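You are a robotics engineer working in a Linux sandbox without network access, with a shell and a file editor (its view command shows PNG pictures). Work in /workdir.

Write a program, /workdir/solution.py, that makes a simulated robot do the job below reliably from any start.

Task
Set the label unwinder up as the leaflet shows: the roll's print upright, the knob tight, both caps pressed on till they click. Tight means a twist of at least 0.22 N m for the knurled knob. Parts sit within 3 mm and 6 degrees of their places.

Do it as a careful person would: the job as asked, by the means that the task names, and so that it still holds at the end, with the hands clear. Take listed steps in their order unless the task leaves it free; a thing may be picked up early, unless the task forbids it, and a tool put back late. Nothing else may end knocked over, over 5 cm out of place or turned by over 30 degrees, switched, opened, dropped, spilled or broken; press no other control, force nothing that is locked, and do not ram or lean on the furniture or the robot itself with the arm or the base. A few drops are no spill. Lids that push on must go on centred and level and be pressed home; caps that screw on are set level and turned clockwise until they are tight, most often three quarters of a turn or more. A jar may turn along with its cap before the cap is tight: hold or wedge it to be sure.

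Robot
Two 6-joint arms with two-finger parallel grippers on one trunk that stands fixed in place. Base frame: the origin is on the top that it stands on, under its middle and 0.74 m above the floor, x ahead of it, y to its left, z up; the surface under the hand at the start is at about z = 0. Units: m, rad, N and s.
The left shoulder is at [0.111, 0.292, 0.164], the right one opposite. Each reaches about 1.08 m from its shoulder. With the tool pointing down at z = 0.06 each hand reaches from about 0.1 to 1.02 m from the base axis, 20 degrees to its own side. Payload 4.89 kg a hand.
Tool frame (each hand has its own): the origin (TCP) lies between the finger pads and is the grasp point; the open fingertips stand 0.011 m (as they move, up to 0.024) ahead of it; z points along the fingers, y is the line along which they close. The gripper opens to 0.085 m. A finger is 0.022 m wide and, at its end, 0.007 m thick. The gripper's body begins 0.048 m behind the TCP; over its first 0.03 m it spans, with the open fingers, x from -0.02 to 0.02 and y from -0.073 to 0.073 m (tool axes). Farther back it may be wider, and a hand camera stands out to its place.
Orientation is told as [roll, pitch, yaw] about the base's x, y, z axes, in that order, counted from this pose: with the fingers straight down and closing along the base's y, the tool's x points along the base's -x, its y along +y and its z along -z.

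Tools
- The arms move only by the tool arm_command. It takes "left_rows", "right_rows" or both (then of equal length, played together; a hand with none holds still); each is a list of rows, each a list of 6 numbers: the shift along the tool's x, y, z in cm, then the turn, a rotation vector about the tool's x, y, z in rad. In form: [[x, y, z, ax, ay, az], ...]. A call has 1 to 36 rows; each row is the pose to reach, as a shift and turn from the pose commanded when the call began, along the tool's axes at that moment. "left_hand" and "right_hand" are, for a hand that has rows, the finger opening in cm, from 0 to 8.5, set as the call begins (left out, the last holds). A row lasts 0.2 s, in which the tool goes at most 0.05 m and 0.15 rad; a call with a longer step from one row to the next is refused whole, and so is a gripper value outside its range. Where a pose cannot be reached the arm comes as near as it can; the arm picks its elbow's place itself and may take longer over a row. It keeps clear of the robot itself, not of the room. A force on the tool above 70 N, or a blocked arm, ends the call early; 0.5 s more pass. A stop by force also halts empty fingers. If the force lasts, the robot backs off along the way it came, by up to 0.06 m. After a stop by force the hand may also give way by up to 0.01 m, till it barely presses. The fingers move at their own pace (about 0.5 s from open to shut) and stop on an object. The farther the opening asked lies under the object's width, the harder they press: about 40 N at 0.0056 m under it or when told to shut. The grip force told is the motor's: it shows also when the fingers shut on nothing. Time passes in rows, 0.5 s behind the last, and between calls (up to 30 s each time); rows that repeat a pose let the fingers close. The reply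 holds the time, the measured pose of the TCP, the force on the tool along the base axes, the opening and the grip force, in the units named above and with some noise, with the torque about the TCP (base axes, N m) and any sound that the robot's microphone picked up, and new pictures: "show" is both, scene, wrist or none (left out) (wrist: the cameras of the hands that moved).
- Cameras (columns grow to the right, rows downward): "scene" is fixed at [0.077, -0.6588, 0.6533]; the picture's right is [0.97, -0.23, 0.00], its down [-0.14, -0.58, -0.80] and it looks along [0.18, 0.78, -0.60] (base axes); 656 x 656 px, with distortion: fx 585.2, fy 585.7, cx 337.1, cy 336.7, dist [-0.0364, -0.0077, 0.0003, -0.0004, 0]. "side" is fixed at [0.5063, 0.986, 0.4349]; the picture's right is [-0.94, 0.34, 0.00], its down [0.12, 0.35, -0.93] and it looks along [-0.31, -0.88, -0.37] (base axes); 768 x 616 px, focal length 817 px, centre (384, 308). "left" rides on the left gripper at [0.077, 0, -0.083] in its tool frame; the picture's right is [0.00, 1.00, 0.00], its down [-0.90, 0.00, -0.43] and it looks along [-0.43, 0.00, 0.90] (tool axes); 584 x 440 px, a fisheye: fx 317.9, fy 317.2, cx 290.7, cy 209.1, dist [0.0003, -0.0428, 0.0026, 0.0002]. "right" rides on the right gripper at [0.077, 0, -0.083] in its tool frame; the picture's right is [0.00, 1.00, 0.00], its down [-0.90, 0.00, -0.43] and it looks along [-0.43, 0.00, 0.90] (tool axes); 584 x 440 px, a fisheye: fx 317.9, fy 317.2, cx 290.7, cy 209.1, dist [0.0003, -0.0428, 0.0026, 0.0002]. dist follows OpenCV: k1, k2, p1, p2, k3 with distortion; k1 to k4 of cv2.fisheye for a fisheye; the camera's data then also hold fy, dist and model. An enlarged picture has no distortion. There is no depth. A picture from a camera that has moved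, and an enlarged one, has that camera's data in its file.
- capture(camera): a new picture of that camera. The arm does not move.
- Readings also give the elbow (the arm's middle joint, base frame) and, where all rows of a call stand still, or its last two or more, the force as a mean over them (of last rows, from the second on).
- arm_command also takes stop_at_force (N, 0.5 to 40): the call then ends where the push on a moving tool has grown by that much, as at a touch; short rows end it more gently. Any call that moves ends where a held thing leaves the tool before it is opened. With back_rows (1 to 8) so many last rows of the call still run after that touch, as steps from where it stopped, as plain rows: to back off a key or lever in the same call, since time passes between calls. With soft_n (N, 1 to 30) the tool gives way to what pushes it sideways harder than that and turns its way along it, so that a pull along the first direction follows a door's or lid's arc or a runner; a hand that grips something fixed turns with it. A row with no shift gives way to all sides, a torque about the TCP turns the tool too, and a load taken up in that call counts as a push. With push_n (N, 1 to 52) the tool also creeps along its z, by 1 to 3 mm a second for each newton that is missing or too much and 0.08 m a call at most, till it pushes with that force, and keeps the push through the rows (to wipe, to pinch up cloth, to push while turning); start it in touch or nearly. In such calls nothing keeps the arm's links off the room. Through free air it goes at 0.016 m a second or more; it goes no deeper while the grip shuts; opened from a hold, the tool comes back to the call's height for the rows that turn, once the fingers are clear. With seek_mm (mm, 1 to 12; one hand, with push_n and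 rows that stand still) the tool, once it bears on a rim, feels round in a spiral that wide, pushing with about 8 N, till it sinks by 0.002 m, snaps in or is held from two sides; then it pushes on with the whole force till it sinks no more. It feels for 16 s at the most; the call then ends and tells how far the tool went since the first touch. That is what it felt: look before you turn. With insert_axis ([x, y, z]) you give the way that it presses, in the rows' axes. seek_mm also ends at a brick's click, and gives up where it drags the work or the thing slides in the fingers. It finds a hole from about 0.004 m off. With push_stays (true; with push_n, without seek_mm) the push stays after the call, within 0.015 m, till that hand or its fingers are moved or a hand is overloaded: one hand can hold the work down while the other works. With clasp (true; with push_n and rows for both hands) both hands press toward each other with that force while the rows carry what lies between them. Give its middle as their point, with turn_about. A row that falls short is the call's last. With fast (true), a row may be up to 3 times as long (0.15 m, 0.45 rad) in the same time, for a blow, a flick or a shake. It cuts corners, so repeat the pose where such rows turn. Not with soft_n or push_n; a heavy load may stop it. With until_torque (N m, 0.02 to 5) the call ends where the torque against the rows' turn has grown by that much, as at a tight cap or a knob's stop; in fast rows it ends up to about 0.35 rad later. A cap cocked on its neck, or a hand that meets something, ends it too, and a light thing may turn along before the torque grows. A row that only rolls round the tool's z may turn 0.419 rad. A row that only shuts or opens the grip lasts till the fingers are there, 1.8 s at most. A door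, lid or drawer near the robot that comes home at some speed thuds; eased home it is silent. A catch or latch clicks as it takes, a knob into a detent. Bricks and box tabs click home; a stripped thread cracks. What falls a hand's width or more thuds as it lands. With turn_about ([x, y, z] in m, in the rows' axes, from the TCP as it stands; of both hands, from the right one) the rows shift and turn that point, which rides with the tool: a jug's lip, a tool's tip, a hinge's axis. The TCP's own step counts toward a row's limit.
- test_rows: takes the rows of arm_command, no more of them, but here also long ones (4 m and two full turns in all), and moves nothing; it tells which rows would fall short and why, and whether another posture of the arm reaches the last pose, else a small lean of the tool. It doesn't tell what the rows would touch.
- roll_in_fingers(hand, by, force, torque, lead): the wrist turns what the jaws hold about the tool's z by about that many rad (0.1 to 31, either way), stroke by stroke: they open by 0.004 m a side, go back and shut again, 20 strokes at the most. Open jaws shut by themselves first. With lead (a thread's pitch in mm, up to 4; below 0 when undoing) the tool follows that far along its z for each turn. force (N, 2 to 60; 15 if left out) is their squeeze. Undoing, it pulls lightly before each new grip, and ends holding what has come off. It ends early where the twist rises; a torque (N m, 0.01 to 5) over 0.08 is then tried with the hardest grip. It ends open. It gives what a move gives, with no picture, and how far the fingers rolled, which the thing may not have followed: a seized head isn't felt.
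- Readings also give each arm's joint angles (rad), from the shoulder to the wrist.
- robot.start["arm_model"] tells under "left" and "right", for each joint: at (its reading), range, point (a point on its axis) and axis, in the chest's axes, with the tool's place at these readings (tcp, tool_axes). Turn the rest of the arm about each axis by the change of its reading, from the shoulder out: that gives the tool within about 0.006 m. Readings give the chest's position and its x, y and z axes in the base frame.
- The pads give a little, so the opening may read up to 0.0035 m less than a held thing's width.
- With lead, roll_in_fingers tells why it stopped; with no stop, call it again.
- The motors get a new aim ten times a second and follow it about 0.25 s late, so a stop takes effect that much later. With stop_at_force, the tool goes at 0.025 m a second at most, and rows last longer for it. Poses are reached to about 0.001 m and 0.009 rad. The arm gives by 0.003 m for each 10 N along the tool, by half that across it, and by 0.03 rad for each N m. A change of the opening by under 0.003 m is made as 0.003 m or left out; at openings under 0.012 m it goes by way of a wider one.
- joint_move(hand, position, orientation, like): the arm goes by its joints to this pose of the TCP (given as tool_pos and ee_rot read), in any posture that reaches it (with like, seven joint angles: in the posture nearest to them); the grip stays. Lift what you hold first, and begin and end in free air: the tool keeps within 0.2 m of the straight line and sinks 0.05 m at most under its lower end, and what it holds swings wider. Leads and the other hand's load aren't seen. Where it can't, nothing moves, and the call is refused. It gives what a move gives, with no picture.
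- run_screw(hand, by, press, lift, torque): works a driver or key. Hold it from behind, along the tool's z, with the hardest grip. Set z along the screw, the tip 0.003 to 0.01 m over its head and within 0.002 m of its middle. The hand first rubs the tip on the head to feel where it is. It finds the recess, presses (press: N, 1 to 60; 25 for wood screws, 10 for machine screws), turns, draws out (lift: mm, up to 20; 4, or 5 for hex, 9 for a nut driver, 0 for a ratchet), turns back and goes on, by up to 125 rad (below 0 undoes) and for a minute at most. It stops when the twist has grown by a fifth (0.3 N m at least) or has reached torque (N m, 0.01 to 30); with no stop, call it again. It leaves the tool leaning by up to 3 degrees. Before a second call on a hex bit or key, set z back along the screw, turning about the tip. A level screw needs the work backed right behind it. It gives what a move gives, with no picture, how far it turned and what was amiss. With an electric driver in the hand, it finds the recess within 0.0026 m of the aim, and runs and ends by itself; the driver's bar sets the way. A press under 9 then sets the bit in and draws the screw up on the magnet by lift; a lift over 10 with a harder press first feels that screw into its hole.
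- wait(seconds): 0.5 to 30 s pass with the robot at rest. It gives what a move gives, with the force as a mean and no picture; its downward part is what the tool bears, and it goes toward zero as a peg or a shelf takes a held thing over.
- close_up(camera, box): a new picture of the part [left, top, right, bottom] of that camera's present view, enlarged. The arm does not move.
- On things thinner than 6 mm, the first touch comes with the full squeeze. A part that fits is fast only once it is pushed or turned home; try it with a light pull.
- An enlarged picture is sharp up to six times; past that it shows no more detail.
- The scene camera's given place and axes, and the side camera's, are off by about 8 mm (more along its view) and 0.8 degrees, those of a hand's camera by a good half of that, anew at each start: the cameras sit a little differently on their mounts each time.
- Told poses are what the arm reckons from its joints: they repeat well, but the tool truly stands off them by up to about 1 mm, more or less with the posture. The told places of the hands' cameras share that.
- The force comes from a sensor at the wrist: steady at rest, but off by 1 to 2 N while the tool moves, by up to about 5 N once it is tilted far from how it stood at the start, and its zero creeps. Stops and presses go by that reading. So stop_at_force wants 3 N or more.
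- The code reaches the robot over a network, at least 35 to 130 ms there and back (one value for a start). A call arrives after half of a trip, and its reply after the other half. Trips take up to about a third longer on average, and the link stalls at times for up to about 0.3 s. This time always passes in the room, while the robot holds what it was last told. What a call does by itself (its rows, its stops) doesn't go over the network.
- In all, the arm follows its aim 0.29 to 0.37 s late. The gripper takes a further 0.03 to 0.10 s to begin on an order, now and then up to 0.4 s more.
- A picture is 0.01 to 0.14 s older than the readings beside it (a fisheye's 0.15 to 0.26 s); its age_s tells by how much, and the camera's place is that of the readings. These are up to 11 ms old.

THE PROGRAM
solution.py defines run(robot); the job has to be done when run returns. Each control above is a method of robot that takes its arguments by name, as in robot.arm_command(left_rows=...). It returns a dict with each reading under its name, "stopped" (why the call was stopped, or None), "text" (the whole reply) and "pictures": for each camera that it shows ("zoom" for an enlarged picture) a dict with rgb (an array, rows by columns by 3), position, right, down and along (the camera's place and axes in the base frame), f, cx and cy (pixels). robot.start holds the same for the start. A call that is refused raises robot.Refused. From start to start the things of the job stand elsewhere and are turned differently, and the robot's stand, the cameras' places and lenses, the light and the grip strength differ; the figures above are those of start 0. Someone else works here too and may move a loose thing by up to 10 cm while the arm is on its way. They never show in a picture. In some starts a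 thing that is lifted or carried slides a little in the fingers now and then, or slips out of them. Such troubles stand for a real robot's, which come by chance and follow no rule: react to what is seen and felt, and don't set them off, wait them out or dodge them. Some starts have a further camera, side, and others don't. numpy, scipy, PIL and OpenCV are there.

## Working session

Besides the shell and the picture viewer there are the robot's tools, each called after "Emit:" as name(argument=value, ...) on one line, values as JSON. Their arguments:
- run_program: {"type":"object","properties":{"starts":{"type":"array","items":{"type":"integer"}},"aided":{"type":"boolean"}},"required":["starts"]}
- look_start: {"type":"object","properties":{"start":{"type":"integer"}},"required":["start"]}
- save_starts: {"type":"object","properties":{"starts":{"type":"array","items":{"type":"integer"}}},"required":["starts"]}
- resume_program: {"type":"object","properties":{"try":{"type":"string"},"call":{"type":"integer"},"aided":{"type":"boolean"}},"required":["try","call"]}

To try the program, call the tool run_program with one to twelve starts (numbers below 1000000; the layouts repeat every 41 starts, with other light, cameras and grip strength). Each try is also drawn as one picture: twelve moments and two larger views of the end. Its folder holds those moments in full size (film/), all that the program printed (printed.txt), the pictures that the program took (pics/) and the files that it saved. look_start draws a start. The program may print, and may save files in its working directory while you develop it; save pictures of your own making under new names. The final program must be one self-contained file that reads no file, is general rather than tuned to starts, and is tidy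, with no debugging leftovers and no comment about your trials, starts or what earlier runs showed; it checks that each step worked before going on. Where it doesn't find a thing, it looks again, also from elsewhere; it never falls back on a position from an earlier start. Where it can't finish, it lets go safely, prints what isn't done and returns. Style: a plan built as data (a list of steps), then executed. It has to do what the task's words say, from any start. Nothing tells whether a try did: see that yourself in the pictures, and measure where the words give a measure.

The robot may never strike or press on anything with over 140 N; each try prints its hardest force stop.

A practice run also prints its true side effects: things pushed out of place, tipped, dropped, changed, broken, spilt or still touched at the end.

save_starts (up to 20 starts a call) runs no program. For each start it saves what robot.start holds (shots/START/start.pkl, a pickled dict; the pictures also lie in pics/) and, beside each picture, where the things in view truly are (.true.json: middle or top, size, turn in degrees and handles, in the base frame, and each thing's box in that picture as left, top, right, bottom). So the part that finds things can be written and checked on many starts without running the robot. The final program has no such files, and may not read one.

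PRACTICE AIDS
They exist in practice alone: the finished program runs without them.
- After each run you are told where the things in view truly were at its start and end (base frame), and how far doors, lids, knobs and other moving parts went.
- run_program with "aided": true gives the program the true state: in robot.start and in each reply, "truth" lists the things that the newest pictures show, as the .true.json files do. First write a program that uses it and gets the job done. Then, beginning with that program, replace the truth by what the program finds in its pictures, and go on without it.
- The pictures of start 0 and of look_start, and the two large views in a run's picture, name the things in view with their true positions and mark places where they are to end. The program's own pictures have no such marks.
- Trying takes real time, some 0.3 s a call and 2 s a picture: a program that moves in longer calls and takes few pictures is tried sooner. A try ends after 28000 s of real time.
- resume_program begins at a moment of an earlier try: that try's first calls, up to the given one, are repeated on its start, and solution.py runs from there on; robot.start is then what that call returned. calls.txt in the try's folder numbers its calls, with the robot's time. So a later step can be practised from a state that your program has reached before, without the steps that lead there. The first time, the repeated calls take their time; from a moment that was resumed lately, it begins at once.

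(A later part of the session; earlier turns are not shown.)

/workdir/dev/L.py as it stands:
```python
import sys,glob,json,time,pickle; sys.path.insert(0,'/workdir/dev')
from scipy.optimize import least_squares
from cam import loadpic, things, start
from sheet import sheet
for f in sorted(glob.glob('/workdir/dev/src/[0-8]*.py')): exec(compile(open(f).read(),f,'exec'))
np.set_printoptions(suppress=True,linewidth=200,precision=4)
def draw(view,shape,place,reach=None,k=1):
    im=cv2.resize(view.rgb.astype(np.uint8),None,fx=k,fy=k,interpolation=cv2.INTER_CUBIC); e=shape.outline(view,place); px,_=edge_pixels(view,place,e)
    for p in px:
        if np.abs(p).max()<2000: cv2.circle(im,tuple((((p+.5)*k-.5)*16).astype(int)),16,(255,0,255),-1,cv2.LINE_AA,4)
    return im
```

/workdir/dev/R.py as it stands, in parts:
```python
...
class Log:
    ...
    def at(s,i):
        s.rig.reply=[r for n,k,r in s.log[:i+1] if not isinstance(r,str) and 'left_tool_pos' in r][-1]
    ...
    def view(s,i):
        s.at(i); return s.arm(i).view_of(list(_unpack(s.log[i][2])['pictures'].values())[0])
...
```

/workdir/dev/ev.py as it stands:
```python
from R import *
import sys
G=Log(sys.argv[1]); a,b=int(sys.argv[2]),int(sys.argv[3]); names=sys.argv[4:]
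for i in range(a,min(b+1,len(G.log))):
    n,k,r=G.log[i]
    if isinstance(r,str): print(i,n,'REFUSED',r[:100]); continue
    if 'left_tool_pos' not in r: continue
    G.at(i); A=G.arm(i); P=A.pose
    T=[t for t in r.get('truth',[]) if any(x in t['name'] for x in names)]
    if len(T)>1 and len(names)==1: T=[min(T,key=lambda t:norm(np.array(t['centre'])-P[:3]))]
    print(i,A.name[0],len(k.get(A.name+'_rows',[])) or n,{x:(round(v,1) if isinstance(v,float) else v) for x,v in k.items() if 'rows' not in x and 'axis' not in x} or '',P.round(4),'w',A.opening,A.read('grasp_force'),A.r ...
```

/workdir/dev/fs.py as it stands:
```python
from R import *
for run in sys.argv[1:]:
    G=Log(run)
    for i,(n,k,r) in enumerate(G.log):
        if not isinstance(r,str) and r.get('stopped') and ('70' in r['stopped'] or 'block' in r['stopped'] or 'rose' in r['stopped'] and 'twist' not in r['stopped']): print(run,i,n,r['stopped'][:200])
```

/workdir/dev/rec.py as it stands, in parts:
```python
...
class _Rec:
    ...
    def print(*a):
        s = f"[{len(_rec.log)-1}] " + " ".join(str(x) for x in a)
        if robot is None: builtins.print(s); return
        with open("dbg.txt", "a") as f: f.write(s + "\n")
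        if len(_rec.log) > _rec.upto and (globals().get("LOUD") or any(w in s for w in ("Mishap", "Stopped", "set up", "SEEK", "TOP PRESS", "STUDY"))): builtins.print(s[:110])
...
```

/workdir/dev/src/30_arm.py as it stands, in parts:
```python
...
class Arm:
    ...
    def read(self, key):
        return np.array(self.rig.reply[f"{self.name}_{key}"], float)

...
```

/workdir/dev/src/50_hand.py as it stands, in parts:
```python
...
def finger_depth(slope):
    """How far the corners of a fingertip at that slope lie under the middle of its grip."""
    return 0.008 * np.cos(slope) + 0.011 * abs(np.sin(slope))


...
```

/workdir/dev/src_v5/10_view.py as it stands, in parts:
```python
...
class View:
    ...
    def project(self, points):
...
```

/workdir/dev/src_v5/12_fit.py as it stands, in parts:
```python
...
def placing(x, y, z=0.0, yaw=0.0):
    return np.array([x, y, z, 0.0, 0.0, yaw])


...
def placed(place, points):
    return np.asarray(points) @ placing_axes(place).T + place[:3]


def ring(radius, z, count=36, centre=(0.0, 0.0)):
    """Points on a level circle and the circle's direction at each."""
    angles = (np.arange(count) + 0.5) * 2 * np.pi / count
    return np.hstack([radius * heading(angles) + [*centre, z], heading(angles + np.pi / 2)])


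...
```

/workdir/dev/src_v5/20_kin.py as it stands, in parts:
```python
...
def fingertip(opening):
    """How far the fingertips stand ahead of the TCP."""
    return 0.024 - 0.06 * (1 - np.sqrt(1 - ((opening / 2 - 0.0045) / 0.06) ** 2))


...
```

```bash
cd /workdir/dev; for s in 140 141 142; do echo == $s; cat ../runs/035_start$s/dbg.txt | cut -c1-130 | grep -v "traces\|measure\|closed" | tail -n +5 | head -60; done
```

```text
== 140
[86] SEEK fell 0.33 [([0.299, -0.111, 0.007], 84)]
[86] Mishap: staged drop.
[112]    STUDY peel plate 4 [ 0.3003 -0.1113  0.0073] [0.09   1.6822 5.4039] 0.88
[115] peel plate right [ 0.313  -0.1265  0.022  -0.8792  0.87  ] [ 0.09    1.6822 -0.8792]
[143]    STUDY peel plate 4 [ 0.3002 -0.1111  0.0075] [0.1065 1.4769 0.7037] 0.79
[151] peel plate left [ 0.285  -0.1238  0.0222 -2.4379  0.87  ] [-0.1065  1.6647 -2.4379]
[163] SEEK fell 0.64 [([0.373, -0.23, 0.002], 90)]
[163] Mishap: staged drop.
[189]    STUDY peel plate 4 [ 0.3727 -0.2299  0.0017] [0.0011 1.5715 4.1798] 0.79
[192] peel plate left [ 0.3821 -0.2138  0.0204 -2.1034 -0.7   ] [ 0.     -1.5708 -2.1034]
[203] SEEK fell 0.57 [([0.408, -0.03, 0.011], 72)]
[203] Mishap: staged drop.
[229]    STUDY peel plate 4 [0.1646 0.0621 0.0036] [0.0582 1.5733 0.8967] 0.18
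[243]    STUDY peel plate 4 [ 0.4084 -0.03    0.0106] [ 0.0008  1.8769 -0.0005] 0.86
[247] peel plate left [ 0.397  -0.03    0.0245 -0.0005  0.    ] [ 0.0008 -1.2647 -0.0005]
[258]    hold [2.  0.  0.7] -1.9 1.5 [0.25 0.71] SLID
[259]    set down [ 0.326  -0.1407  0.0015  0.     -1.5708  0.5236] 0.023083117118289927
[259] Mishap: something is in the way under the peel plate.
[270]    hold [ 0.5  0.  -0.3] -0.5 0.2 [0.25 0.67] 
[272]    set down [ 0.2478 -0.1267  0.0015  0.     -1.5708  1.309 ] 0.008783117118289923
[272] Mishap: something is in the way under the peel plate.
[278]    hold [-4.6  0.  -4.3] 0.3 8.4 [0.25 0.29] SLID
[280]    set down [ 0.225  -0.2416  0.0015  0.     -1.5708  4.1888] 1.2578589520969435e-05
[306]    STUDY peel plate 4 [ 0.2375 -0.2186  0.0021] [-0.0006  1.5729  5.7319] 0.84
[309] peel plate left [ 0.2317 -0.228   0.0176 -2.1221  0.    ] [ 0.      1.5708 -2.1221]
[323]    hold [ 0.7  0.  -0.2] -0.1 0.5 [1. 1.] 
[325]    set down [ 0.225  -0.2416  0.0015  0.      1.5708  1.0472] -9.999999999997511e-05
[351]    STUDY peel plate 4 [ 0.2412 -0.2148  0.0016] [0.0014 1.5723 5.7558] 0.95
[360] peel plate right [ 0.2584 -0.2248  0.0195 -0.5274  0.87  ] [ 0.      1.5708 -0.5274]
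[388]    STUDY peel plate 4 [ 0.242  -0.2155  0.0017] [0.0006 1.5721 5.7554] 0.9
[392] peel plate right [ 0.2476 -0.206   0.0176  1.043   0.    ] [0.     1.5708 1.043 ]
[403]    hold [-0.5  0.  -0.7] 0.2 0.7 [1.   0.98] 
[405]    set down [ 0.225  -0.2416  0.0015  0.      1.5708  1.0472] 9.999999999998205e-05
[431]    STUDY peel plate 4 [ 0.2409 -0.2157  0.0013] [ 0.0014  1.5697 -0.5273] 0.91
[434] peel plate right [ 0.258  -0.2257  0.0195 -0.5273  0.87  ] [ 0.      1.5708 -0.5273]
[445]    hold [-0.5  0.  -0.7] -0.1 1.0 [0.98 0.98] 
[447]    lower True 0.3 None
[450]    at seat [0.4 0.5 0.5 0.5 8.3 0. ] 1.0
[450] The label unwinder is set up.
== 141
[86] SEEK fell 0.09 [([0.27, -0.253, 0.012], 106)]
[86] Mishap: staged drop.
[112]    STUDY peel plate 4 [ 0.2704 -0.2527  0.0129] [-0.2917  1.479   0.9882] 0.93
[115] peel plate right [ 0.28   -0.259   0.0266 -0.5561  0.    ] [ 0.0879  1.2779 -0.5561]
[126]    hold [ 0.3  0.  -0.1] -0.2 0.2 [1. 1.] 
[128]    set down [ 0.181  -0.2528  0.0015  0.      1.5708  0.2618] 0.0006189080741122038
[154]    STUDY peel plate 4 [ 0.2114 -0.2459  0.0023] [-0.0008  1.5687  3.4331] 0.9
[158] peel plate right [ 0.2056 -0.2268  0.0195  1.8623  0.87  ] [0.     1.5708 1.8623]
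[169] SEEK fell 0.73 [([0.254, -0.041, 0.024], 90)]
[169] Mishap: staged drop.
[174] peel plate right [ 0.2857 -0.0571  0.0583  1.5717  0.    ] [0.     0.     1.5717]
[175]    at seat [ 0.6 -0.2  0.   3.4 -1.4  0. ] 0.05
[199]    STUDY peel plate 4 [ 0.2544 -0.0407  0.0246] [-0.0011  2.0151  1.6139] 0.97
[203] peel plate right [ 0.255  -0.0546  0.0396  1.6139 -0.3   ] [-0.0011 -1.1265  1.6139]
[214]    hold [ 0.4  0.  -0.6] -0.0 0.1 [1.   0.96] 
[216]    set down [ 0.269  -0.1628  0.0015  0.     -1.5314  6.0214] 0.0004081205012782599
[242]    STUDY peel plate 4 [ 0.2416 -0.1541  0.0024] [-0.0012  1.5725  2.9084] 0.89
[250] peel plate left [ 0.2598 -0.1584  0.0204 -3.3748 -0.7   ] [ 0.     -1.5708  2.9084]
[278]    STUDY peel plate 4 [ 0.241  -0.1548  0.0016] [0.0031 1.5745 2.9051] 0.83
[282] peel plate left [ 0.2603 -0.1594  0.0195 -0.2365  0.87  ] [ 0.      1.5708 -0.2365]
[293] SEEK fell 0.78 [([0.352, -0.025, 0.012], 90)]
[293] Mishap: staged drop.
[299] peel plate left [ 0.2849 -0.0573  0.0583 -1.5726  0.    ] [ 0.      0.     -1.5726]
[300]    at seat [ 0.1 -0.   0.   7.1  4.2  0. ] 0.07
[324]    STUDY peel plate 4 [ 0.3515 -0.0257  0.0116] [0.0022 1.5716 6.3749] 0.79
[328] peel plate left [ 0.3625 -0.0247  0.0276  0.0917  0.    ] [0.     1.5708 0.0917]
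[374] Mishap: there is no room to put the peel plate down.
[417] Mishap: there is no room to put the peel plate down.
[458] Mishap: there is no room to put the peel plate down.
[477]    hold [-0.1  0.  -0.4] -0.1 0.2 [0.89 0.98] 
[479]    set down [ 0.391  -0.1173  0.0015  0.      1.5708  6.0214] 0.0149
[479] Mishap: something is in the way under the peel plate.
[484]    hold [-0.9  0.   1.3] 0.6 0.4 [0.89 0.74] 
[486]    set down [ 0.3988 -0.1939  0.0015  0.      1.5708  5.4978] 0.0003999999999999976
[512]    STUDY peel plate 4 [ 0.421  -0.2158  0.0019] [-0.002   1.5731  2.3513] 0.94
[515] peel plate left [ 0.4078 -0.2025  0.0204 -0.7903 -0.7   ] [ 0.     -1.5708 -0.7903]
[525]    hold [ 1.9  0.  -0.8] -0.6 1.1 [0.47 0.85] SLID
[527]    lower True -0.1 None
[530]    at seat [ 0.  -0.5 -0.1 -1.2 -2.7  0. ] 0.98
[530] The label unwinder is set up.
== 142
[87] SEEK fell 0.06 [([0.333, -0.307, 0.002], 90)]
[87] Mishap: staged drop.
[113]    STUDY peel plate 4 [ 0.3335 -0.3072  0.002 ] [0.0095 1.5729 4.1365] 0.94
[121] peel plate left [ 0.3179 -0.297   0.0204 -0.5759 -0.7   ] [ 0.     -1.5708 -0.5759]
[132] SEEK fell 0.85 [([0.352, -0.061, 0.012], 90)]
[132] Mishap: staged drop.
[137] peel plate left [ 0.2849 -0.1067  0.0583 -1.5722  0.    ] [ 0.      0.     -1.5722]
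[138]    at seat [-0.5  0.5 -0.  -4.7 -7.4  0. ] 0.07
[162]    STUDY peel plate 4 [ 0.3523 -0.0611  0.0116] [-0.003   1.5716  3.3127] 0.96
[165] peel plate left [ 0.3491 -0.0427  0.0304 -1.3997 -0.7   ] [ 0.     -1.5708 -1.3997]
[172] Mishap: the left arm was stopped on its way: stopped in row 5 (left hand): the held thing left the tool; the commanded pose 
[198]    STUDY peel plate 4 [ 0.3386 -0.0651  0.0115] [0.0052 1.5691 2.1464] 0.91
[201] peel plate left [ 0.3326 -0.0559  0.0276 -0.9952  0.    ] [ 0.     -1.5708 -0.9952]
[212]    hold [ 0.   0.  -0.3] 0.0 0.2 [0.92 0.98] 
[214]    set down [ 0.315  -0.2313  0.0015  0.     -1.5708  5.236 ] 0.0001999999999999988
[240]    STUDY peel plate 4 [ 0.3007 -0.2051  0.0013] [0.0011 1.5707 0.5133] 0.86
[244] peel plate left [ 0.2844 -0.2143  0.0204  0.5133 -0.7   ] [ 0.     -1.5708  0.5133]
[272]    STUDY peel plate 4 [ 0.3005 -0.2052  0.0015] [-0.0003  1.5724  5.2247] 0.83
[275] peel plate left [ 0.3168 -0.1961  0.0204 -2.6293 -0.7   ] [ 0.     -1.5708 -2.6293]
[292]    hold [ 0.4  0.  -0.4] 0.4 0.7 [0.98 0.88] 
[293]    set down [ 0.33   -0.2053  0.0015  0.     -1.5708  0.    ] 0.0504
[293] Mishap: something is in the way under the peel plate.
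[301]    hold [-1.   0.  -1.2] 2.1 1.0 [0.98 0.93] SLID
[302]    set down [ 0.2478 -0.2343  0.0015  0.     -1.5708  4.9742] 0.04397493474019061
[302] Mishap: something is in the way under the peel plate.
[310]    hold [11.7  0.  23.8] -32.3 13.6 [0.98 0.94] SLID
[312]    set down [ 0.1878 -0.2043  0.0015  0.     -1.5387  4.9742] -0.0010745786821176329
[338]    STUDY peel plate 4 [ 0.1807 -0.1756  0.0012] [-0.0009  1.5732  3.4024] 0.95
[342] peel plate left [ 0.1627 -0.1804  0.0204  0.2608 -0.7   ] [ 0.     -1.5708  0.2608]
[353] SEEK fell 0.78 [([0.152, -0.074, 0.002], 90)]
[353] Mishap: staged drop.
[358] peel plate left [ 0.2849 -0.1067  0.0583 -1.5722  0.    ] [ 0.      0.     -1.5722]
[359]    at seat [ 0.7 -0.3  0.1 11.  -5.1  0. ] 0.05
[383]    STUDY peel plate 4 [ 0.1525 -0.0734  0.0015] [-0.0036  1.5669  0.4036] 0.98
[386] peel plate left [ 0.1603 -0.0917  0.0195 -1.1672  0.87  ] [ 0.      1.5708 -1.1672]
[397]    hold [ 0.3  0.  -0.2] -0.1 0.1 [0.94 0.87] 
[399]    lower True 0.1 None
[402]    at seat [ 0.2  0.4  0.3 -1.  10.4  0. ] 0.98
[402] The label unwinder is set up.
```

```bash
cd /workdir/dev; python3 ev.py 035_start142 240 314 peel | cut -c1-200 | grep -v " 2[0-9]  \| 1[0-9]  " ; echo; python3 ev.py 035_start142 163 173 peel | cut -c1-200
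```

```text
241 l 2 {'left_hand': 8.0} [ 0.3485 -0.1958  0.1402 -2.957   0.002 ] w 0.0805 0.1 [ 0.4 -1.2 -0.2]   ([0.3, -0.206, 0.002], 90)
246 l 4  [ 0.2215 -0.25    0.1053  0.5134 -0.701 ] w 0.0805 0.1 [ 0.  -2.  -2.4]   ([0.3, -0.206, 0.002], 90)
247 l 24 {'stop_at_force': 5} [ 0.257  -0.2292  0.0565  0.5138 -0.703 ] w 0.0805 0.0 [-0.4 -1.9 -2.2] the force on the tool changed by as   ([0.3, -0.206, 0.002], 90)
248 l 6  [ 0.2212 -0.2493  0.1061  0.5117 -0.693 ] w 0.0805 0.0 [-0.1 -1.6 -2.6]   ([0.3, -0.206, 0.002], 90)
264 l 7  [ 0.2676 -0.1682  0.1396 -0.854  -0.002 ] w 0.0805 0.1 [ 0.5 -1.4 -0.7]   ([0.3, -0.206, 0.002], 90)
273 l 2 {'left_hand': 8.0} [ 0.3498 -0.1964  0.1407 -2.953   0.002 ] w 0.0805 0.1 [-0.1 -0.5 -0.3]   ([0.3, -0.206, 0.002], 90)
277 l 4  [ 0.38   -0.1611  0.1047 -2.63   -0.703 ] w 0.0805 0.0 [-0.2  0.6  3.1]   ([0.3, -0.206, 0.002], 90)
278 l 24 {'stop_at_force': 5} [ 0.3175 -0.1958  0.0206 -2.63   -0.703 ] w 0.08 0.1 [0.3 1.  3.1]   ([0.3, -0.206, 0.002], 90)
280 l 2 {'left_hand': 5.2} [ 0.3178 -0.1957  0.0218 -2.6287 -0.695 ] w 0.06 35.5 [1.2 1.7 5.7]   ([0.3, -0.206, 0.002], 90)
282 l 8  [ 0.3798 -0.1609  0.1052 -2.6274 -0.7   ] w 0.06 35.2 [-0.1  0.6  1.8]   ([0.362, -0.171, 0.085], 90)
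290 l 6  [ 0.2094 -0.2057  0.107   0.0008 -0.693 ] w 0.06 35.1 [ 0.  -2.1 -3. ]   ([0.23, -0.206, 0.087], 89)
293 l 21 {'stop_at_force': 5} [ 0.2489 -0.2057  0.0722  0.0027 -0.694 ] w 0.06 35.2 [ 0.  -1.3 -1. ] the force on the tool changed by as   ([0.27, -0.206, 0.051], 88)
294 l 6  [ 0.2487 -0.2053  0.1346  0.0018 -0.693 ] w 0.06 35.1 [ 0.1 -1.7 -3.7]   ([0.269, -0.205, 0.114], 88)
296 l 6  [ 0.1523 -0.2289  0.107   0.2569 -0.701 ] w 0.06 35.2 [ 0.4 -1.8 -3.3]   ([0.172, -0.224, 0.086], 88)
302 l 21 {'stop_at_force': 5} [ 0.2284 -0.1607  0.0655 -1.311  -0.721 ] w 0.06 35.3 [ 1.2  0.  -1.5] the force on the tool changed by as   ([0.233, -0.179, 0.055], 122)
303 l 6  [ 0.2281 -0.1605  0.1356 -1.311  -0.719 ] w 0.06 34.9 [ 1.1  0.2 -1.8]   ([0.233, -0.179, 0.125], 122)
311 l 23 {'stop_at_force': 5} [ 0.1779 -0.1661  0.0411 -1.3087 -0.133 ] w 0.06 35.1 [ 0.1 -0.7 -1.1]   ([0.181, -0.176, 0.022], 88)
312 l 6 {'stop_at_force': 5} [ 0.1779 -0.1664  0.0204 -1.309  -0.134 ] w 0.06 35.3 [ 0.8 -0.5  0.9] the force on the tool changed by as   ([0.181, -0.176, 0.002], 90)
313 l 2 {'left_hand': 7.4} [ 0.1779 -0.1664  0.0204 -1.309  -0.134 ] w 0.074 0.1 [ 0.3 -0.6  0.1]   ([0.181, -0.176, 0.002], 90)
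314 l 9  [ 0.1763 -0.1612  0.1497 -1.309  -0.133 ] w 0.074 0.0 [ 0.8 -1.  -0.6]   ([0.181, -0.176, 0.002], 90)

163 l 2 {'left_hand': 8.0} [ 0.3982 -0.0433  0.1496 -2.775   0.002 ] w 0.08 0.1 [ 0.4 -0.5 -0.4]   ([0.352, -0.061, 0.012], 90)
165 l 16  [ 0.337   0.0285  0.1159 -1.4061 -0.7   ] w 0.08 0.1 [1.8 0.  0.2]   ([0.352, -0.061, 0.012], 90)
167 l 4  [ 0.337   0.0285  0.1159 -1.3981 -0.7   ] w 0.08 0.1 [1.4 0.3 0.3]   ([0.352, -0.061, 0.012], 90)
168 l 24 {'stop_at_force': 5} [ 0.3495 -0.0422  0.0294 -1.3979 -0.698 ] w 0.08 0.0 [1.6 1.3 0.5]   ([0.352, -0.061, 0.012], 90)
170 l 2 {'left_hand': 5.2} [ 0.3467 -0.0415  0.0318 -1.398  -0.702 ] w 0.06 35.0 [-5.9  2.3  6.2]   ([0.351, -0.062, 0.012], 89)
172 l 8  [ 0.3407  0.0071  0.0925 -1.3997 -0.702 ] w 0.0525 0.0 [ 1.9  0.1 -0.4] the held thing left the tool; the co  ([0.339, -0.066, 0.012], 90)
173 l 2 {'left_hand': 7.4} [ 0.3407  0.0071  0.0928 -1.4031 -0.7   ] w 0.0745 0.0 [ 2.  -0.1 -0.3]   ([0.339, -0.066, 0.012], 90)
```

```bash
cd /workdir/dev; python3 ev.py 035_start140 113 122 peel | cut -c1-200;echo;  python3 ev.py 035_start140 245 283 peel | cut -c1-200; echo; python3 ev.py 035_start140 358 366 peel | cut -c1-200;  python3 ev.py 035_start140 392 399 peel | cut -c1-200
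```

```text
113 r 2 {'right_hand': 8.0} [ 0.2984 -0.0621  0.1401 -1.543   0.002 ] w 0.0808 0.1 [ 0.2  0.4 -0.3]   ([0.299, -0.111, 0.007], 84)
115 r 13  [ 0.3776 -0.2033  0.1076 -0.8771  0.871 ] w 0.0808 0.0 [ 0.7 -0.3 -0.6]   ([0.299, -0.111, 0.007], 84)
117 r 4  [ 0.3778 -0.2043  0.1068 -0.8771  0.871 ] w 0.0808 0.2 [ 0.8 -0.1 -0.4]   ([0.299, -0.111, 0.007], 84)
118 r 28 {'stop_at_force': 5} [ 0.3172 -0.1319  0.0282 -0.8775  0.866 ] w 0.0808 0.1 [ 0.7 -0.4  2.1] the force on the tool changed by as   ([0.299, -0.111, 0.007], 84)
119 r 8  [ 0.3779 -0.2041  0.1065 -0.8796  0.874 ] w 0.0808 0.1 [ 0.4 -0.1 -0.6]   ([0.299, -0.111, 0.007], 84)
121 r 18  [ 0.366  -0.0704  0.2775  0.558   0.002 ] w 0.0808 0.1 [ 0.3  0.3 -0.3]   ([0.299, -0.111, 0.007], 84)

246 l 14  [ 0.4238 -0.02    0.1237 -1.274   0.004 ] w 0.0804 0.0 [0.5 0.  0.2]   ([0.408, -0.03, 0.011], 72)
247 l 13  [ 0.3968 -0.0298  0.1102 -0.003   0.    ] w 0.0804 0.1 [0.4 0.2 0.5]   ([0.408, -0.03, 0.011], 72)
249 l 4  [ 0.3968 -0.03    0.1091 -0.005   0.    ] w 0.0804 0.0 [ 0.   0.5 -0.3]   ([0.408, -0.03, 0.011], 72)
250 l 18 {'stop_at_force': 5} [ 0.3972 -0.03    0.026   0.004   0.002 ] w 0.0808 0.9 [-0.2  0.5  3.2]   ([0.408, -0.03, 0.011], 72)
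252 l 2 {'left_hand': 5.2} [ 0.3982 -0.031   0.0308  0.001  -0.003 ] w 0.0604 20.2 [ 0.8 -1.  13.7]   ([0.411, -0.03, 0.01], 77)
254 l 7  [ 0.397  -0.0308  0.11    0.002   0.004 ] w 0.0604 20.3 [ 0.3 -0.4 -1.5]   ([0.409, -0.03, 0.089], 78)
256 l 9  [ 0.262  -0.1782  0.1006  0.5254 -0.316 ] w 0.0604 19.9 [ 0.5  0.1 -1.1]   ([0.277, -0.169, 0.085], 96)
259 l 15 {'stop_at_force': 5} [ 0.2833 -0.1658  0.0437  0.525  -0.279 ] w 0.0604 20.5 [-1.   0.4  0.9] the force on the tool changed by as   ([0.298, -0.157, 0.028], 94)
260 l 7  [ 0.2838 -0.1655  0.1318  0.5256 -0.279 ] w 0.0604 20.0 [-0.2  0.1 -1.3]   ([0.299, -0.156, 0.116], 94)
262 l 10  [ 0.1994 -0.1448  0.1025 -0.2625 -0.274 ] w 0.0604 20.0 [-1.1 -0.6 -0.1]   ([0.216, -0.149, 0.086], 94)
265 l 10  [ 0.2034 -0.177   0.1026  0.5225 -0.277 ] w 0.0604 20.4 [ 0.  -0.3 -0.9]   ([0.218, -0.168, 0.086], 94)
268 l 10  [ 0.2289 -0.1967  0.1028  1.3096 -0.276 ] w 0.0604 19.8 [ 0.9  0.3 -2.2]   ([0.233, -0.18, 0.086], 94)
271 l 15 {'stop_at_force': 5} [ 0.2351 -0.1732  0.0407  1.3101 -0.272 ] w 0.0604 19.9 [ 0.4 -0.2 -0.9]   ([0.239, -0.156, 0.024], 93)
272 l 7 {'stop_at_force': 5} [ 0.2348 -0.1733  0.0294  1.3096 -0.274 ] w 0.06 19.4 [ 0.9 -0.2 -1.9] the force on the tool changed by as   ([0.239, -0.157, 0.016], 104)
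273 l 8  [ 0.2358 -0.1734  0.1312  1.3089 -0.277 ] w 0.06 19.6 [ 0.8 -0.2 -1.4]   ([0.24, -0.157, 0.118], 104)
275 l 17  [ 0.2488 -0.1764  0.117  -0.4444 -0.281 ] w 0.06 19.8 [-0.1  0.2 -0.6]   ([0.264, -0.183, 0.104], 105)
276 l 16  [ 0.2611 -0.179   0.1027 -2.0965 -0.276 ] w 0.06 19.8 [-0.5 -0.1 -0.5]   ([0.252, -0.193, 0.089], 104)
279 l 15 {'stop_at_force': 5} [ 0.248  -0.2027  0.0426 -2.0972 -0.281 ] w 0.06 20.3 [-0.5  0.  -1.2]   ([0.239, -0.217, 0.029], 105)
280 l 6 {'stop_at_force': 5} [ 0.247  -0.2034  0.0228 -2.0974 -0.281 ] w 0.06 19.2 [-0.1  0.2 -0.4] the force on the tool changed by as   ([0.238, -0.218, 0.01], 104)
281 l 2 {'left_hand': 7.4} [ 0.247  -0.2035  0.023  -2.0972 -0.281 ] w 0.0744 0.1 [-0.4  0.   0.5]   ([0.237, -0.219, 0.002], 90)
282 l 9  [ 0.2525 -0.1939  0.1496 -2.0972 -0.281 ] w 0.0744 0.1 [-0.4 -0.5  0.3]   ([0.237, -0.219, 0.002], 90)

359 r 16  [ 0.2642 -0.6332  0.3837 -1.2469  0.445 ] w 0.0808 0.0 [ 0.1  0.2 -0.6]   ([0.241, -0.215, 0.002], 90)
360 r 16  [ 0.3441 -0.276   0.1041 -0.526   0.867 ] w 0.0808 0.1 [ 0.1 -0.5  0.3]   ([0.241, -0.215, 0.002], 90)
362 r 4  [ 0.3461 -0.2759  0.1051 -0.5274  0.873 ] w 0.0808 0.0 [ 0.2 -0.8  0.5]   ([0.241, -0.215, 0.002], 90)
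363 r 28 {'stop_at_force': 5} [ 0.2711 -0.2328  0.0316 -0.5282  0.873 ] w 0.0808 0.1 [-0.1 -0.6  0.4] the force on the tool changed by as   ([0.241, -0.215, 0.002], 90)
364 r 8  [ 0.3456 -0.2766  0.1045 -0.5299  0.869 ] w 0.0808 0.1 [-0.3 -0.6  0.5]   ([0.241, -0.215, 0.002], 90)
366 r 15  [ 0.3088 -0.1785  0.2768  0.496  -0.004 ] w 0.0808 0.0 [-0.4  0.2 -0.2]   ([0.241, -0.215, 0.002], 90)
392 r 13  [ 0.247  -0.206   0.1029  1.04    0.002 ] w 0.0808 0.0 [-0.4 -0.1 -0.1]   ([0.241, -0.215, 0.002], 90)
394 r 4  [ 0.2477 -0.2056  0.103   1.04   -0.003 ] w 0.0808 0.0 [-0.8  0.2  0. ]   ([0.241, -0.215, 0.002], 90)
395 r 19 {'stop_at_force': 5} [ 0.2473 -0.2063  0.0171  1.046   0.001 ] w 0.0808 0.1 [-0.7  0.5 -0.4]   ([0.241, -0.215, 0.002], 90)
397 r 2 {'right_hand': 5.2} [ 0.2477 -0.2061  0.0191  1.046   0.001 ] w 0.06 20.2 [1.6 0.4 2.2] the force on the tool passed its lim  ([0.242, -0.215, 0.002], 90)
399 r 7  [ 0.2479 -0.206   0.1041  1.046   0.001 ] w 0.06 19.9 [-0.5  0.7 -1.5]   ([0.242, -0.215, 0.086], 90)
```

```bash
cd /workdir/dev; python3 fs.py 035_start139 035_start140 035_start141 035_start142 035_start40; python3 - <<'E'
from R import *
G=Log('035_start140')
print(G.log[397][2]['text'][:900])
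import glob
# all closings on flat plates
for d in sorted(glob.glob('/workdir/runs/0[23]*')):
    try: G=Log(d.split('/')[-1])
    except Exception as e: continue
    for i,(n,k,r) in enumerate(G.log):
        if n=='arm_command' and not isinstance(r,str):
            for h in ('left','right'):
                if abs(k.get(h+'_hand',0)-5.2)<0.01:
                    G.at(i-1); A=getattr(G.rig,h); p0=A.pose; G.at(i); p1=A.pose
                    tipz=p0[2]-(fingertip(0.06)-0.008)*np.cos(p0[4])-finger_depth(p0[4])
                    print(d[-12:],i,h[0],'lean %.2f tipz %.4f rise %.4f'%(p0[4],tipz,p1[2]-p0[2]),A.opening,A.read('grasp_force'),A.read('contact_force'),(r['stopped'] or '')[-40:])
E
```

```text
035_start139 308 arm_command stopped in row 2 (left hand): the force on the tool passed its limit at 70 N (the readings are from after the stop); the commanded pose is now the measured one
035_start140 397 arm_command stopped in row 2 (right hand): the force on the tool passed its limit at 70 N (the readings are from after the stop); the commanded pose is now the measured one
time: 808.0
left_tool_pos: [-0.0892, 0.645, 0.6779]
left_ee_rot: [-0.005, 0.002, 2.004]
left_contact_force: [-0.3, -1.0, -0.4]
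left_mean force: [-0.09, -0.01, -0.03]
left_wrist_torque: [0.13, -0.05, -0.01]
left_width: 0.0744
left_grasp_force: 0.0
left_joint angles: [-2.679, -0.155, 0.0, 0.695, 0.534, 1.567, -0.675]
left_elbow: [0.122, 0.3969, 0.5839]
right_tool_pos: [0.2477, -0.2061, 0.0191]
right_ee_rot: [0.0, 0.001, 1.046]
right_contact_force: [1.6, 0.4, 2.2]
right_mean force: [-1.99, -0.56, 7.04]
right_wrist_torque: [-0.17, -0.22, 0.0]
right_width: 0.06
right_grasp_force: 20.2
right_joint angles: [0.361, -0.173, 0.0, 2.705, 2.531, 1.571, -0.684]
right_elbow: [-0.0111, -0.439, 0.5831]
right joints allow a turn about the tool's z of: [3.665, -2.269]
chest position: [0.0, -0.0002, 0.164]
chest axes: [[1.0, 0.0, -0.0001], [0.0, 1.0, 0.0], [0.0001, 0.0, 1.0]]
stops so far: 1, the hardest a
s/021_start4 118 l lean -0.29 tipz 0.1294 rise 0.0000 0.0528 0.0 [ 0.4 -0.4 -0.3] 
s/021_start8 118 r lean 0.01 tipz 0.6613 rise 0.0000 0.052 0.0 [ 0.2 -0.4 -0.1] 
s/021_start8 148 r lean -0.00 tipz 0.1219 rise 0.0000 0.052 0.1 [-0.3 -0.2  0.3] 
s/021_start8 154 r lean -0.00 tipz 0.1219 rise 0.0000 0.052 0.2 [-0.2  0.4  0.3] 
s/021_start8 160 r lean 0.01 tipz 0.1218 rise 0.0000 0.052 0.0 [0.1 0.2 0.1] 
s/021_start8 196 l lean 0.00 tipz 0.6611 rise 0.0000 0.0528 0.1 [-0.6  0.  -1. ] 
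s/021_start9 112 r lean -0.01 tipz 0.1319 rise -0.0001 0.052 0.0 [ 0.3 -0.5  0.5] 
s/023_start3 179 r lean -0.01 tipz 0.1316 rise -0.0002 0.0528 0.1 [ 0.2 -0.3 -0.5] 
s/023_start5 243 l lean 0.01 tipz 0.1319 rise 0.0000 0.0524 0.0 [ 0.6 -0.8 -1. ] 
s/023_start5 726 l lean 0.30 tipz 0.0016 rise 0.0005 0.0596 20.8 [-0.4 -0.1 -0.8] 
s/023_start5 774 l lean -0.70 tipz -0.0010 rise 0.0009 0.0601 21.5 [ 0.8 -1.3  2.1] 
s/023_start5 874 l lean -0.00 tipz 0.0026 rise 0.0003 0.0601 21.6 [ 0.1  0.2 -0.1] 
s/023_start5 915 l lean 0.88 tipz 0.0000 rise 0.0001 0.0601 21.9 [-1.5  0.6 -0.4] 
/024_start10 111 r lean -0.00 tipz 0.1315 rise -0.0002 0.052 0.0 [ 0.1  0.1 -0.3] 
/024_start11 111 r lean -0.01 tipz 0.1315 rise -0.0001 0.0519 0.1 [ 0.1  0.5 -0.2] 
/024_start11 144 r lean 0.00 tipz 0.1215 rise 0.0000 0.0519 0.0 [ 0.4  0.6 -0.5] 
/024_start12 111 r lean 0.00 tipz 0.1317 rise -0.0001 0.0525 0.1 [ 0.6 -0.4 -0.1] 
/024_start15 187 l lean 0.15 tipz 0.1306 rise -0.0001 0.0524 0.1 [ 0.8  0.2 -0.2] 
/024_start18 111 r lean -0.00 tipz 0.1315 rise -0.0001 0.0524 0.1 [ 0.1 -0.4 -0.3] 
/024_start18 508 l lean 0.00 tipz 0.0176 rise 0.0004 0.0601 30.8 [-0.8  2.  -0.2] 
/024_start22 111 r lean -0.00 tipz 0.1319 rise -0.0001 0.052 0.1 [-0.4  0.7 -0.1] 
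/024_start23 227 r lean -0.16 tipz 0.1298 rise -0.0001 0.0528 0.0 [0.4 0.1 0.1] 
/024_start26 153 r lean 0.01 tipz 0.1316 rise -0.0002 0.0525 0.0 [ 0.1  0.  -0.2] 
/024_start26 189 r lean 0.00 tipz 0.1218 rise -0.0001 0.0527 0.1 [ 0.4 -0.4 -0.1] 
/024_start27 167 l lean -0.30 tipz 0.1299 rise -0.0002 0.052 0.0 [-1.1  0.4 -1.4] 
/024_start27 200 l lean 0.00 tipz 0.1216 rise 0.0000 0.052 0.1 [ 0.5 -0.1 -0.7] 
025_start101 111 r lean -0.01 tipz 0.1317 rise -0.0002 0.0524 0.0 [-0.1  0.7 -0.3] 
/025_start82 110 r lean -0.00 tipz 0.1321 rise -0.0002 0.0525 0.0 [-0.3  0.3 -0.2] 
/025_start83 111 r lean -0.01 tipz 0.1315 rise -0.0002 0.0517 0.0 [ 0.4  0.3 -0.2] 
/025_start84 148 l lean -0.00 tipz 0.6602 rise 0.0000 0.0525 0.0 [0.5 0.2 0.1] 
/025_start88 111 r lean 0.01 tipz 0.1319 rise -0.0002 0.0524 0.0 [-0.3 -0.4 -0.4] 
/025_start89 110 r lean -0.03 tipz 0.1322 rise -0.0002 0.0525 0.0 [ 0.2  0.3 -0.8] 
/025_start95 111 r lean -0.01 tipz 0.1316 rise -0.0001 0.0525 0.1 [ 0.1 -0.1  0.5] 
/025_start96 110 r lean 0.00 tipz 0.1318 rise -0.0001 0.0515 0.2 [-0.4  0.6 -0.4] 
/025_start96 147 r lean 0.00 tipz 0.1223 rise -0.0001 0.0524 0.0 [-0.3  0.   0. ] 
/025_start98 110 r lean -0.00 tipz 0.1319 rise -0.0002 0.0528 0.1 [-0.4  0.6  0. ] 
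/025_start99 110 r lean -0.01 tipz 0.1320 rise -0.0002 0.0521 0.2 [-0.3 -0.1 -0.6] 
026_start102 110 r lean 0.00 tipz 0.1321 rise -0.0002 0.052 0.0 [0.8 0.3 0.9] 
026_start103 110 r lean -0.00 tipz 0.1323 rise -0.0002 0.0524 0.0 [ 0.3  0.  -0.3] 
027_start102 110 r lean 0.00 tipz 0.1321 rise -0.0002 0.052 0.0 [0.8 0.3 0.9] 
028_start106 111 r lean 0.01 tipz 0.1318 rise -0.0002 0.0519 0.1 [ 0.6  0.7 -0.4] 
028_start107 111 r lean 0.00 tipz 0.1314 rise -0.0002 0.0522 0.2 [ 0.  -0.3 -0.5] 
028_start107 286 l lean -0.70 tipz 0.0001 rise 0.0008 0.0599 34.2 [0.2 1.3 3.3] 
028_start110 135 r lean 0.30 tipz 0.1294 rise -0.0002 0.0525 0.2 [-0.1 -0.1 -0.1] 
028_start111 143 r lean 0.01 tipz 0.1319 rise -0.0001 0.0521 0.1 [ 0.2 -0.5 -0.7] 
028_start112 181 r lean -0.01 tipz 0.1317 rise -0.0001 0.0517 0.1 [-0.4  0.1  0. ] 
028_start113 111 r lean 0.00 tipz 0.1321 rise -0.0001 0.052 0.0 [-0.2  0.3 -0.5] 
028_start114 123 l lean 0.01 tipz 0.1312 rise -0.0001 0.0524 0.1 [-0.3 -0.4 -0.4] 
028_start115 110 r lean -0.00 tipz 0.1314 rise -0.0001 0.0525 0.1 [-0.9 -0.9 -0.4] 
028_start115 147 r lean 0.01 tipz 0.1215 rise 0.0000 0.0522 0.1 [-0.7 -0.7 -0.4] 
028_start116 110 r lean -0.15 tipz 0.1309 rise -0.0001 0.0524 0.0 [ 0.6 -0.6 -1. ] 
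028_start117 115 l lean 0.00 tipz 0.1321 rise -0.0001 0.0515 0.1 [-0.4 -0.2  0.3] 
028_start118 143 r lean 0.00 tipz 0.1317 rise -0.0002 0.0524 0.0 [ 0.1 -0.4  0.2] 
028_start119 153 r lean -0.00 tipz 0.1315 rise -0.0003 0.0524 0.0 [ 0.6  0.3 -0.6] 
030_start121 405 r lean 0.00 tipz 0.1317 rise 0.0005 0.052 0.0 [-0.2  0.  -0.7] 
030_start121 418 r lean 0.00 tipz 0.1162 rise 0.0000 0.0517 0.0 [ 0.3 -0.5 -0.3] 
030_start121 422 r lean 0.00 tipz 0.1663 rise -0.0001 0.0517 0.0 [ 0.2 -0.8 -0.9] 
030_start121 450 r lean 0.00 tipz 0.1218 rise 0.0000 0.0517 0.1 [ 0.6 -0.7 -0.6] 
030_start124 298 r lean 0.00 tipz 0.1319 rise -0.0002 0.0518 0.1 [ 0.3 -0.4 -0.8] 
030_start124 311 r lean -0.00 tipz 0.1176 rise 0.0000 0.0518 0.2 [ 0.2  0.2 -0.2] 
030_start124 315 r lean -0.01 tipz 0.1671 rise -0.0001 0.0518 0.0 [ 0.5 -0.1 -0.5] 
030_start124 343 r lean 0.00 tipz 0.1222 rise 0.0000 0.0518 0.1 [ 0.4 -0.6 -0.4] 
030_start125 245 l lean -0.00 tipz 0.6616 rise 0.0000 0.0525 0.0 [ 0.2 -0.1 -0.3] 
030_start125 283 l lean 0.01 tipz 0.1217 rise -0.0001 0.0525 0.0 [ 0.5  0.6 -0.9] 
030_start125 296 l lean -0.00 tipz 0.1154 rise 0.0000 0.052 0.2 [ 0.2 -0.2 -0.2] 
030_start125 300 l lean -0.00 tipz 0.1650 rise -0.0001 0.052 0.2 [ 0.2  0.3 -0.5] 
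030_start125 328 l lean -0.00 tipz 0.1218 rise 0.0000 0.052 0.2 [-0.2  0.1 -0.4] 
031_start126 110 r lean 0.00 tipz 0.1324 rise -0.0002 0.0525 0.0 [-0.1 -0.7 -0.1] 
031_start127 116 l lean -0.30 tipz 0.1296 rise -0.0001 0.0525 0.0 [-0.3 -0.8  0.5] 
031_start128 111 r lean -0.16 tipz 0.1303 rise -0.0001 0.0519 0.0 [-0.2 -0.8  0.3] 
031_start129 111 r lean 0.00 tipz 0.1319 rise -0.0001 0.0516 0.0 [ 0.3  0.1 -0.4] 
031_start130 110 r lean 0.01 tipz 0.1319 rise -0.0001 0.0524 0.1 [-0.3 -0.7 -0.9] 
031_start131 314 r lean -0.00 tipz 0.6628 rise -0.0001 0.0521 0.0 [-0.3 -0.3 -0.2] 
031_start131 324 r lean -0.00 tipz 0.6627 rise 0.0000 0.0521 0.0 [-0.2 -0.3  0. ] 
031_start131 330 r lean -0.00 tipz 0.6627 rise 0.0000 0.0521 0.1 [-0.3 -0.5 -0.2] 
031_start131 422 r lean -0.00 tipz 0.1217 rise -0.0001 0.0521 0.0 [-0.6  0.2  0.3] 
031_start131 466 l lean 0.00 tipz 0.6603 rise 0.0000 0.0523 0.0 [ 0.1 -0.1  0.2] 
031_start132 110 r lean 0.00 tipz 0.1315 rise -0.0001 0.052 0.2 [-0.4 -0.2  0.2] 
031_start133 111 r lean 0.00 tipz 0.1319 rise -0.0002 0.052 0.0 [ 0.   0.1 -0.4] 
031_start134 143 r lean -0.01 tipz 0.1321 rise -0.0002 0.052 0.1 [ 0.3 -0.1  0.3] 
031_start135 111 r lean 0.00 tipz 0.1313 rise -0.0001 0.0528 0.0 [-0.2 -0.3 -0.7] 
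033_start364 397 r lean 0.01 tipz 0.1320 rise -0.0002 0.0524 0.1 [ 0.  -0.5 -0.7] 
/033_start40 110 r lean 0.00 tipz 0.1320 rise -0.0002 0.0517 0.1 [ 0.1  0.  -0.6] 
/033_start40 147 r lean -0.00 tipz 0.1217 rise 0.0000 0.0519 0.2 [ 0.3 -0.2 -0.1] 
034_start136 167 r lean -0.00 tipz 0.1319 rise -0.0002 0.0525 0.1 [-0.1 -0.8  0. ] 
034_start136 204 r lean -0.00 tipz 0.1215 rise 0.0001 0.0525 0.1 [-0.2 -1.  -0.2] 
034_start136 219 r lean -0.00 tipz 0.1007 rise 0.0000 0.0525 0.0 [-0.4 -0.6  0.2] 
034_start136 222 r lean 0.00 tipz 0.1505 rise -0.0001 0.0525 0.1 [ 0.  -0.4 -0.5] 
034_start136 566 r lean 0.87 tipz 0.0066 rise 0.0034 0.06 40.9 [ 6.9 -6.  12.7] 
034_start136 613 l lean -0.71 tipz -0.0007 rise 0.0015 0.06 41.1 [2.5 0.9 1.4] 
034_start136 631 l lean 0.00 tipz 0.0395 rise 0.0003 0.06 41.5 [ 0.8 -0.2  0.4] 
034_start137 134 r lean -0.01 tipz 0.1320 rise -0.0002 0.0522 0.0 [-0.2  0.2 -0.5] 
034_start137 150 r lean -0.00 tipz 0.1014 rise 0.0000 0.0525 0.1 [-0.3  0.2  0.5] 
034_start137 153 r lean -0.00 tipz 0.1512 rise -0.0001 0.0525 0.2 [ 0.   0.3 -0.8] 
034_start364 135 r lean -0.00 tipz 0.1319 rise -0.0002 0.0524 0.0 [ 0.7  0.3 -0.8] 
034_start364 151 r lean 0.00 tipz 0.1004 rise 0.0000 0.0519 0.1 [0.6 0.  0.2] 
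034_start364 154 r lean 0.00 tipz 0.1516 rise -0.0002 0.0519 0.1 [ 0.6  0.3 -0.5] 
035_start139 308 l lean -0.15 tipz 0.0164 rise 0.0063 0.0604 32.5 [0.7 1.5 1.1] e commanded pose is now the measured one
035_start139 357 l lean -0.70 tipz -0.0007 rise 0.0016 0.06 42.2 [-4.1  0.7  6.7] 
035_start139 401 l lean 0.01 tipz 0.0403 rise 0.0002 0.06 42.1 [0.  0.8 0.5] 
035_start140 156 l lean 0.87 tipz 0.0016 rise 0.0004 0.0596 17.6 [-0.1 -0.2  0.1] 
035_start140 197 l lean -0.70 tipz -0.0011 rise 0.0020 0.06 20.4 [-0.3  0.7  6.3] 
035_start140 252 l lean 0.00 tipz 0.0077 rise 0.0048 0.0604 20.2 [ 0.8 -1.  13.7] 
035_start140 314 l lean -0.00 tipz -0.0009 rise 0.0023 0.06 20.4 [-0.4  1.1  5.3] 
035_start140 397 r lean 0.00 tipz -0.0012 rise 0.0020 0.06 20.2 [1.6 0.4 2.2] e commanded pose is now the measured one
035_start140 439 r lean 0.87 tipz -0.0007 rise 0.0012 0.06 20.6 [-0.1 -2.2  4.9] 
035_start141 120 r lean 0.00 tipz 0.0089 rise 0.0055 0.0605 27.5 [-2.9 -4.6 19.5] 
035_start141 163 r lean 0.87 tipz 0.0004 rise 0.0003 0.0599 27.1 [-1.2  4.1  3.5] 
035_start141 208 r lean -0.30 tipz 0.0193 rise 0.0049 0.0605 27.6 [ 7.3 -6.3 15.4] 
035_start141 287 l lean 0.87 tipz -0.0008 rise 0.0012 0.0599 27.3 [1.3 0.8 5.9] 
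035_start141 333 l lean -0.00 tipz 0.0088 rise 0.0020 0.0599 27.4 [-0.6 -0.7  7. ] 
035_start141 520 l lean -0.70 tipz -0.0008 rise 0.0018 0.0599 27.7 [0.3 2.2 4. ] 
035_start142 126 l lean -0.70 tipz -0.0002 rise 0.0008 0.06 34.9 [-0.5 -0.7  1.3] 
035_start142 170 l lean -0.70 tipz 0.0083 rise 0.0024 0.06 35.0 [-5.9  2.3  6.2] 
035_start142 206 l lean -0.00 tipz 0.0089 rise 0.0017 0.06 35.3 [-0.3  0.8  5.4] 
035_start142 280 l lean -0.70 tipz -0.0005 rise 0.0012 0.06 35.5 [1.2 1.7 5.7] 
035_start142 347 l lean -0.70 tipz -0.0009 rise 0.0015 0.06 35.0 [-1.8 -1.3  2.8] 
035_start142 391 l lean 0.87 tipz -0.0011 rise 0.0016 0.06 34.8 [-1.2 -2.   8. ] 
/035_start40 239 r lean -0.00 tipz 0.0089 rise 0.0064 0.0596 16.5 [-5.2  4.8 20.3] 
/035_start40 281 r lean -0.70 tipz -0.0005 rise 0.0011 0.0601 18.2 [-1.  -2.4  3.9] 
/035_start40 326 r lean -0.70 tipz -0.0005 rise 0.0010 0.0601 17.5 [-2.7 -0.2  2.4] 
/035_start40 366 r lean 0.87 tipz 0.0069 rise 0.0038 0.0547 4.9 [-1.4 -7.7 14.4] 
/035_start40 401 r lean -0.70 tipz 0.0095 rise 0.0002 0.0601 18.4 [2.4 0.6 5.3] 
```

```bash
cd /workdir/dev; python3 - <<'E'
from R import *
G=Log('035_start138')
ims=[]
for i in (116,119,122,126):
    v=G.view(i); im=v.rgb.copy().astype(np.uint8)
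    st=placing(0.3477,0.1015,0,1.3684)
    for x in (-0.018,0,0.018):
        for z,c in ((0.016,(255,0,0)),):
            P=v.project(placed(st,ring(0.025,z,40,(x,0))[:,:3]))
            for p in P: cv2.circle(im,tuple(int(a) for a in p),1,c,-1)
    ims.append(cv2.resize(im,(450,400)))
cv2.imwrite('o.png',np.vstack([np.hstack(ims[:2]),np.hstack(ims[2:])])[...,::-1])
print([t for t in G.log[126][2].get('truth',[]) if 'peel' in t['name'] or 'stand' in t['name']])
print(set(t['name'] for n,k,r in G.log if not isinstance(r,str) for t in r.get('truth',[])))
E
```

```text
[{'name': 'peel plate', 'centre': [0.313, 0.137, 0.01], 'size': [0.06, 0.003, 0.06], 'yaw': -93.0, 'tilt': 105, 'foot_top_z': [0.0, 0.021]}, {'name': 'plate stand', 'centre': [0.348, 0.102, 0.008], 'size': [0.07, 0.04, 0.015], 'yaw': -102.0, 'tilt': 0, 'foot_top_z': [0.0, 0.015]}]
{'thumb nut', 'hub flange', 'basil label roll', 'plate stand', 'thickest roller', 'thin roller', 'roller rack', 'knurled knob', 'cover flange', 'peel plate', 'leaflet', 'thick roller', 'retaining cap', 'thinnest roller', 'guide roller'}
```

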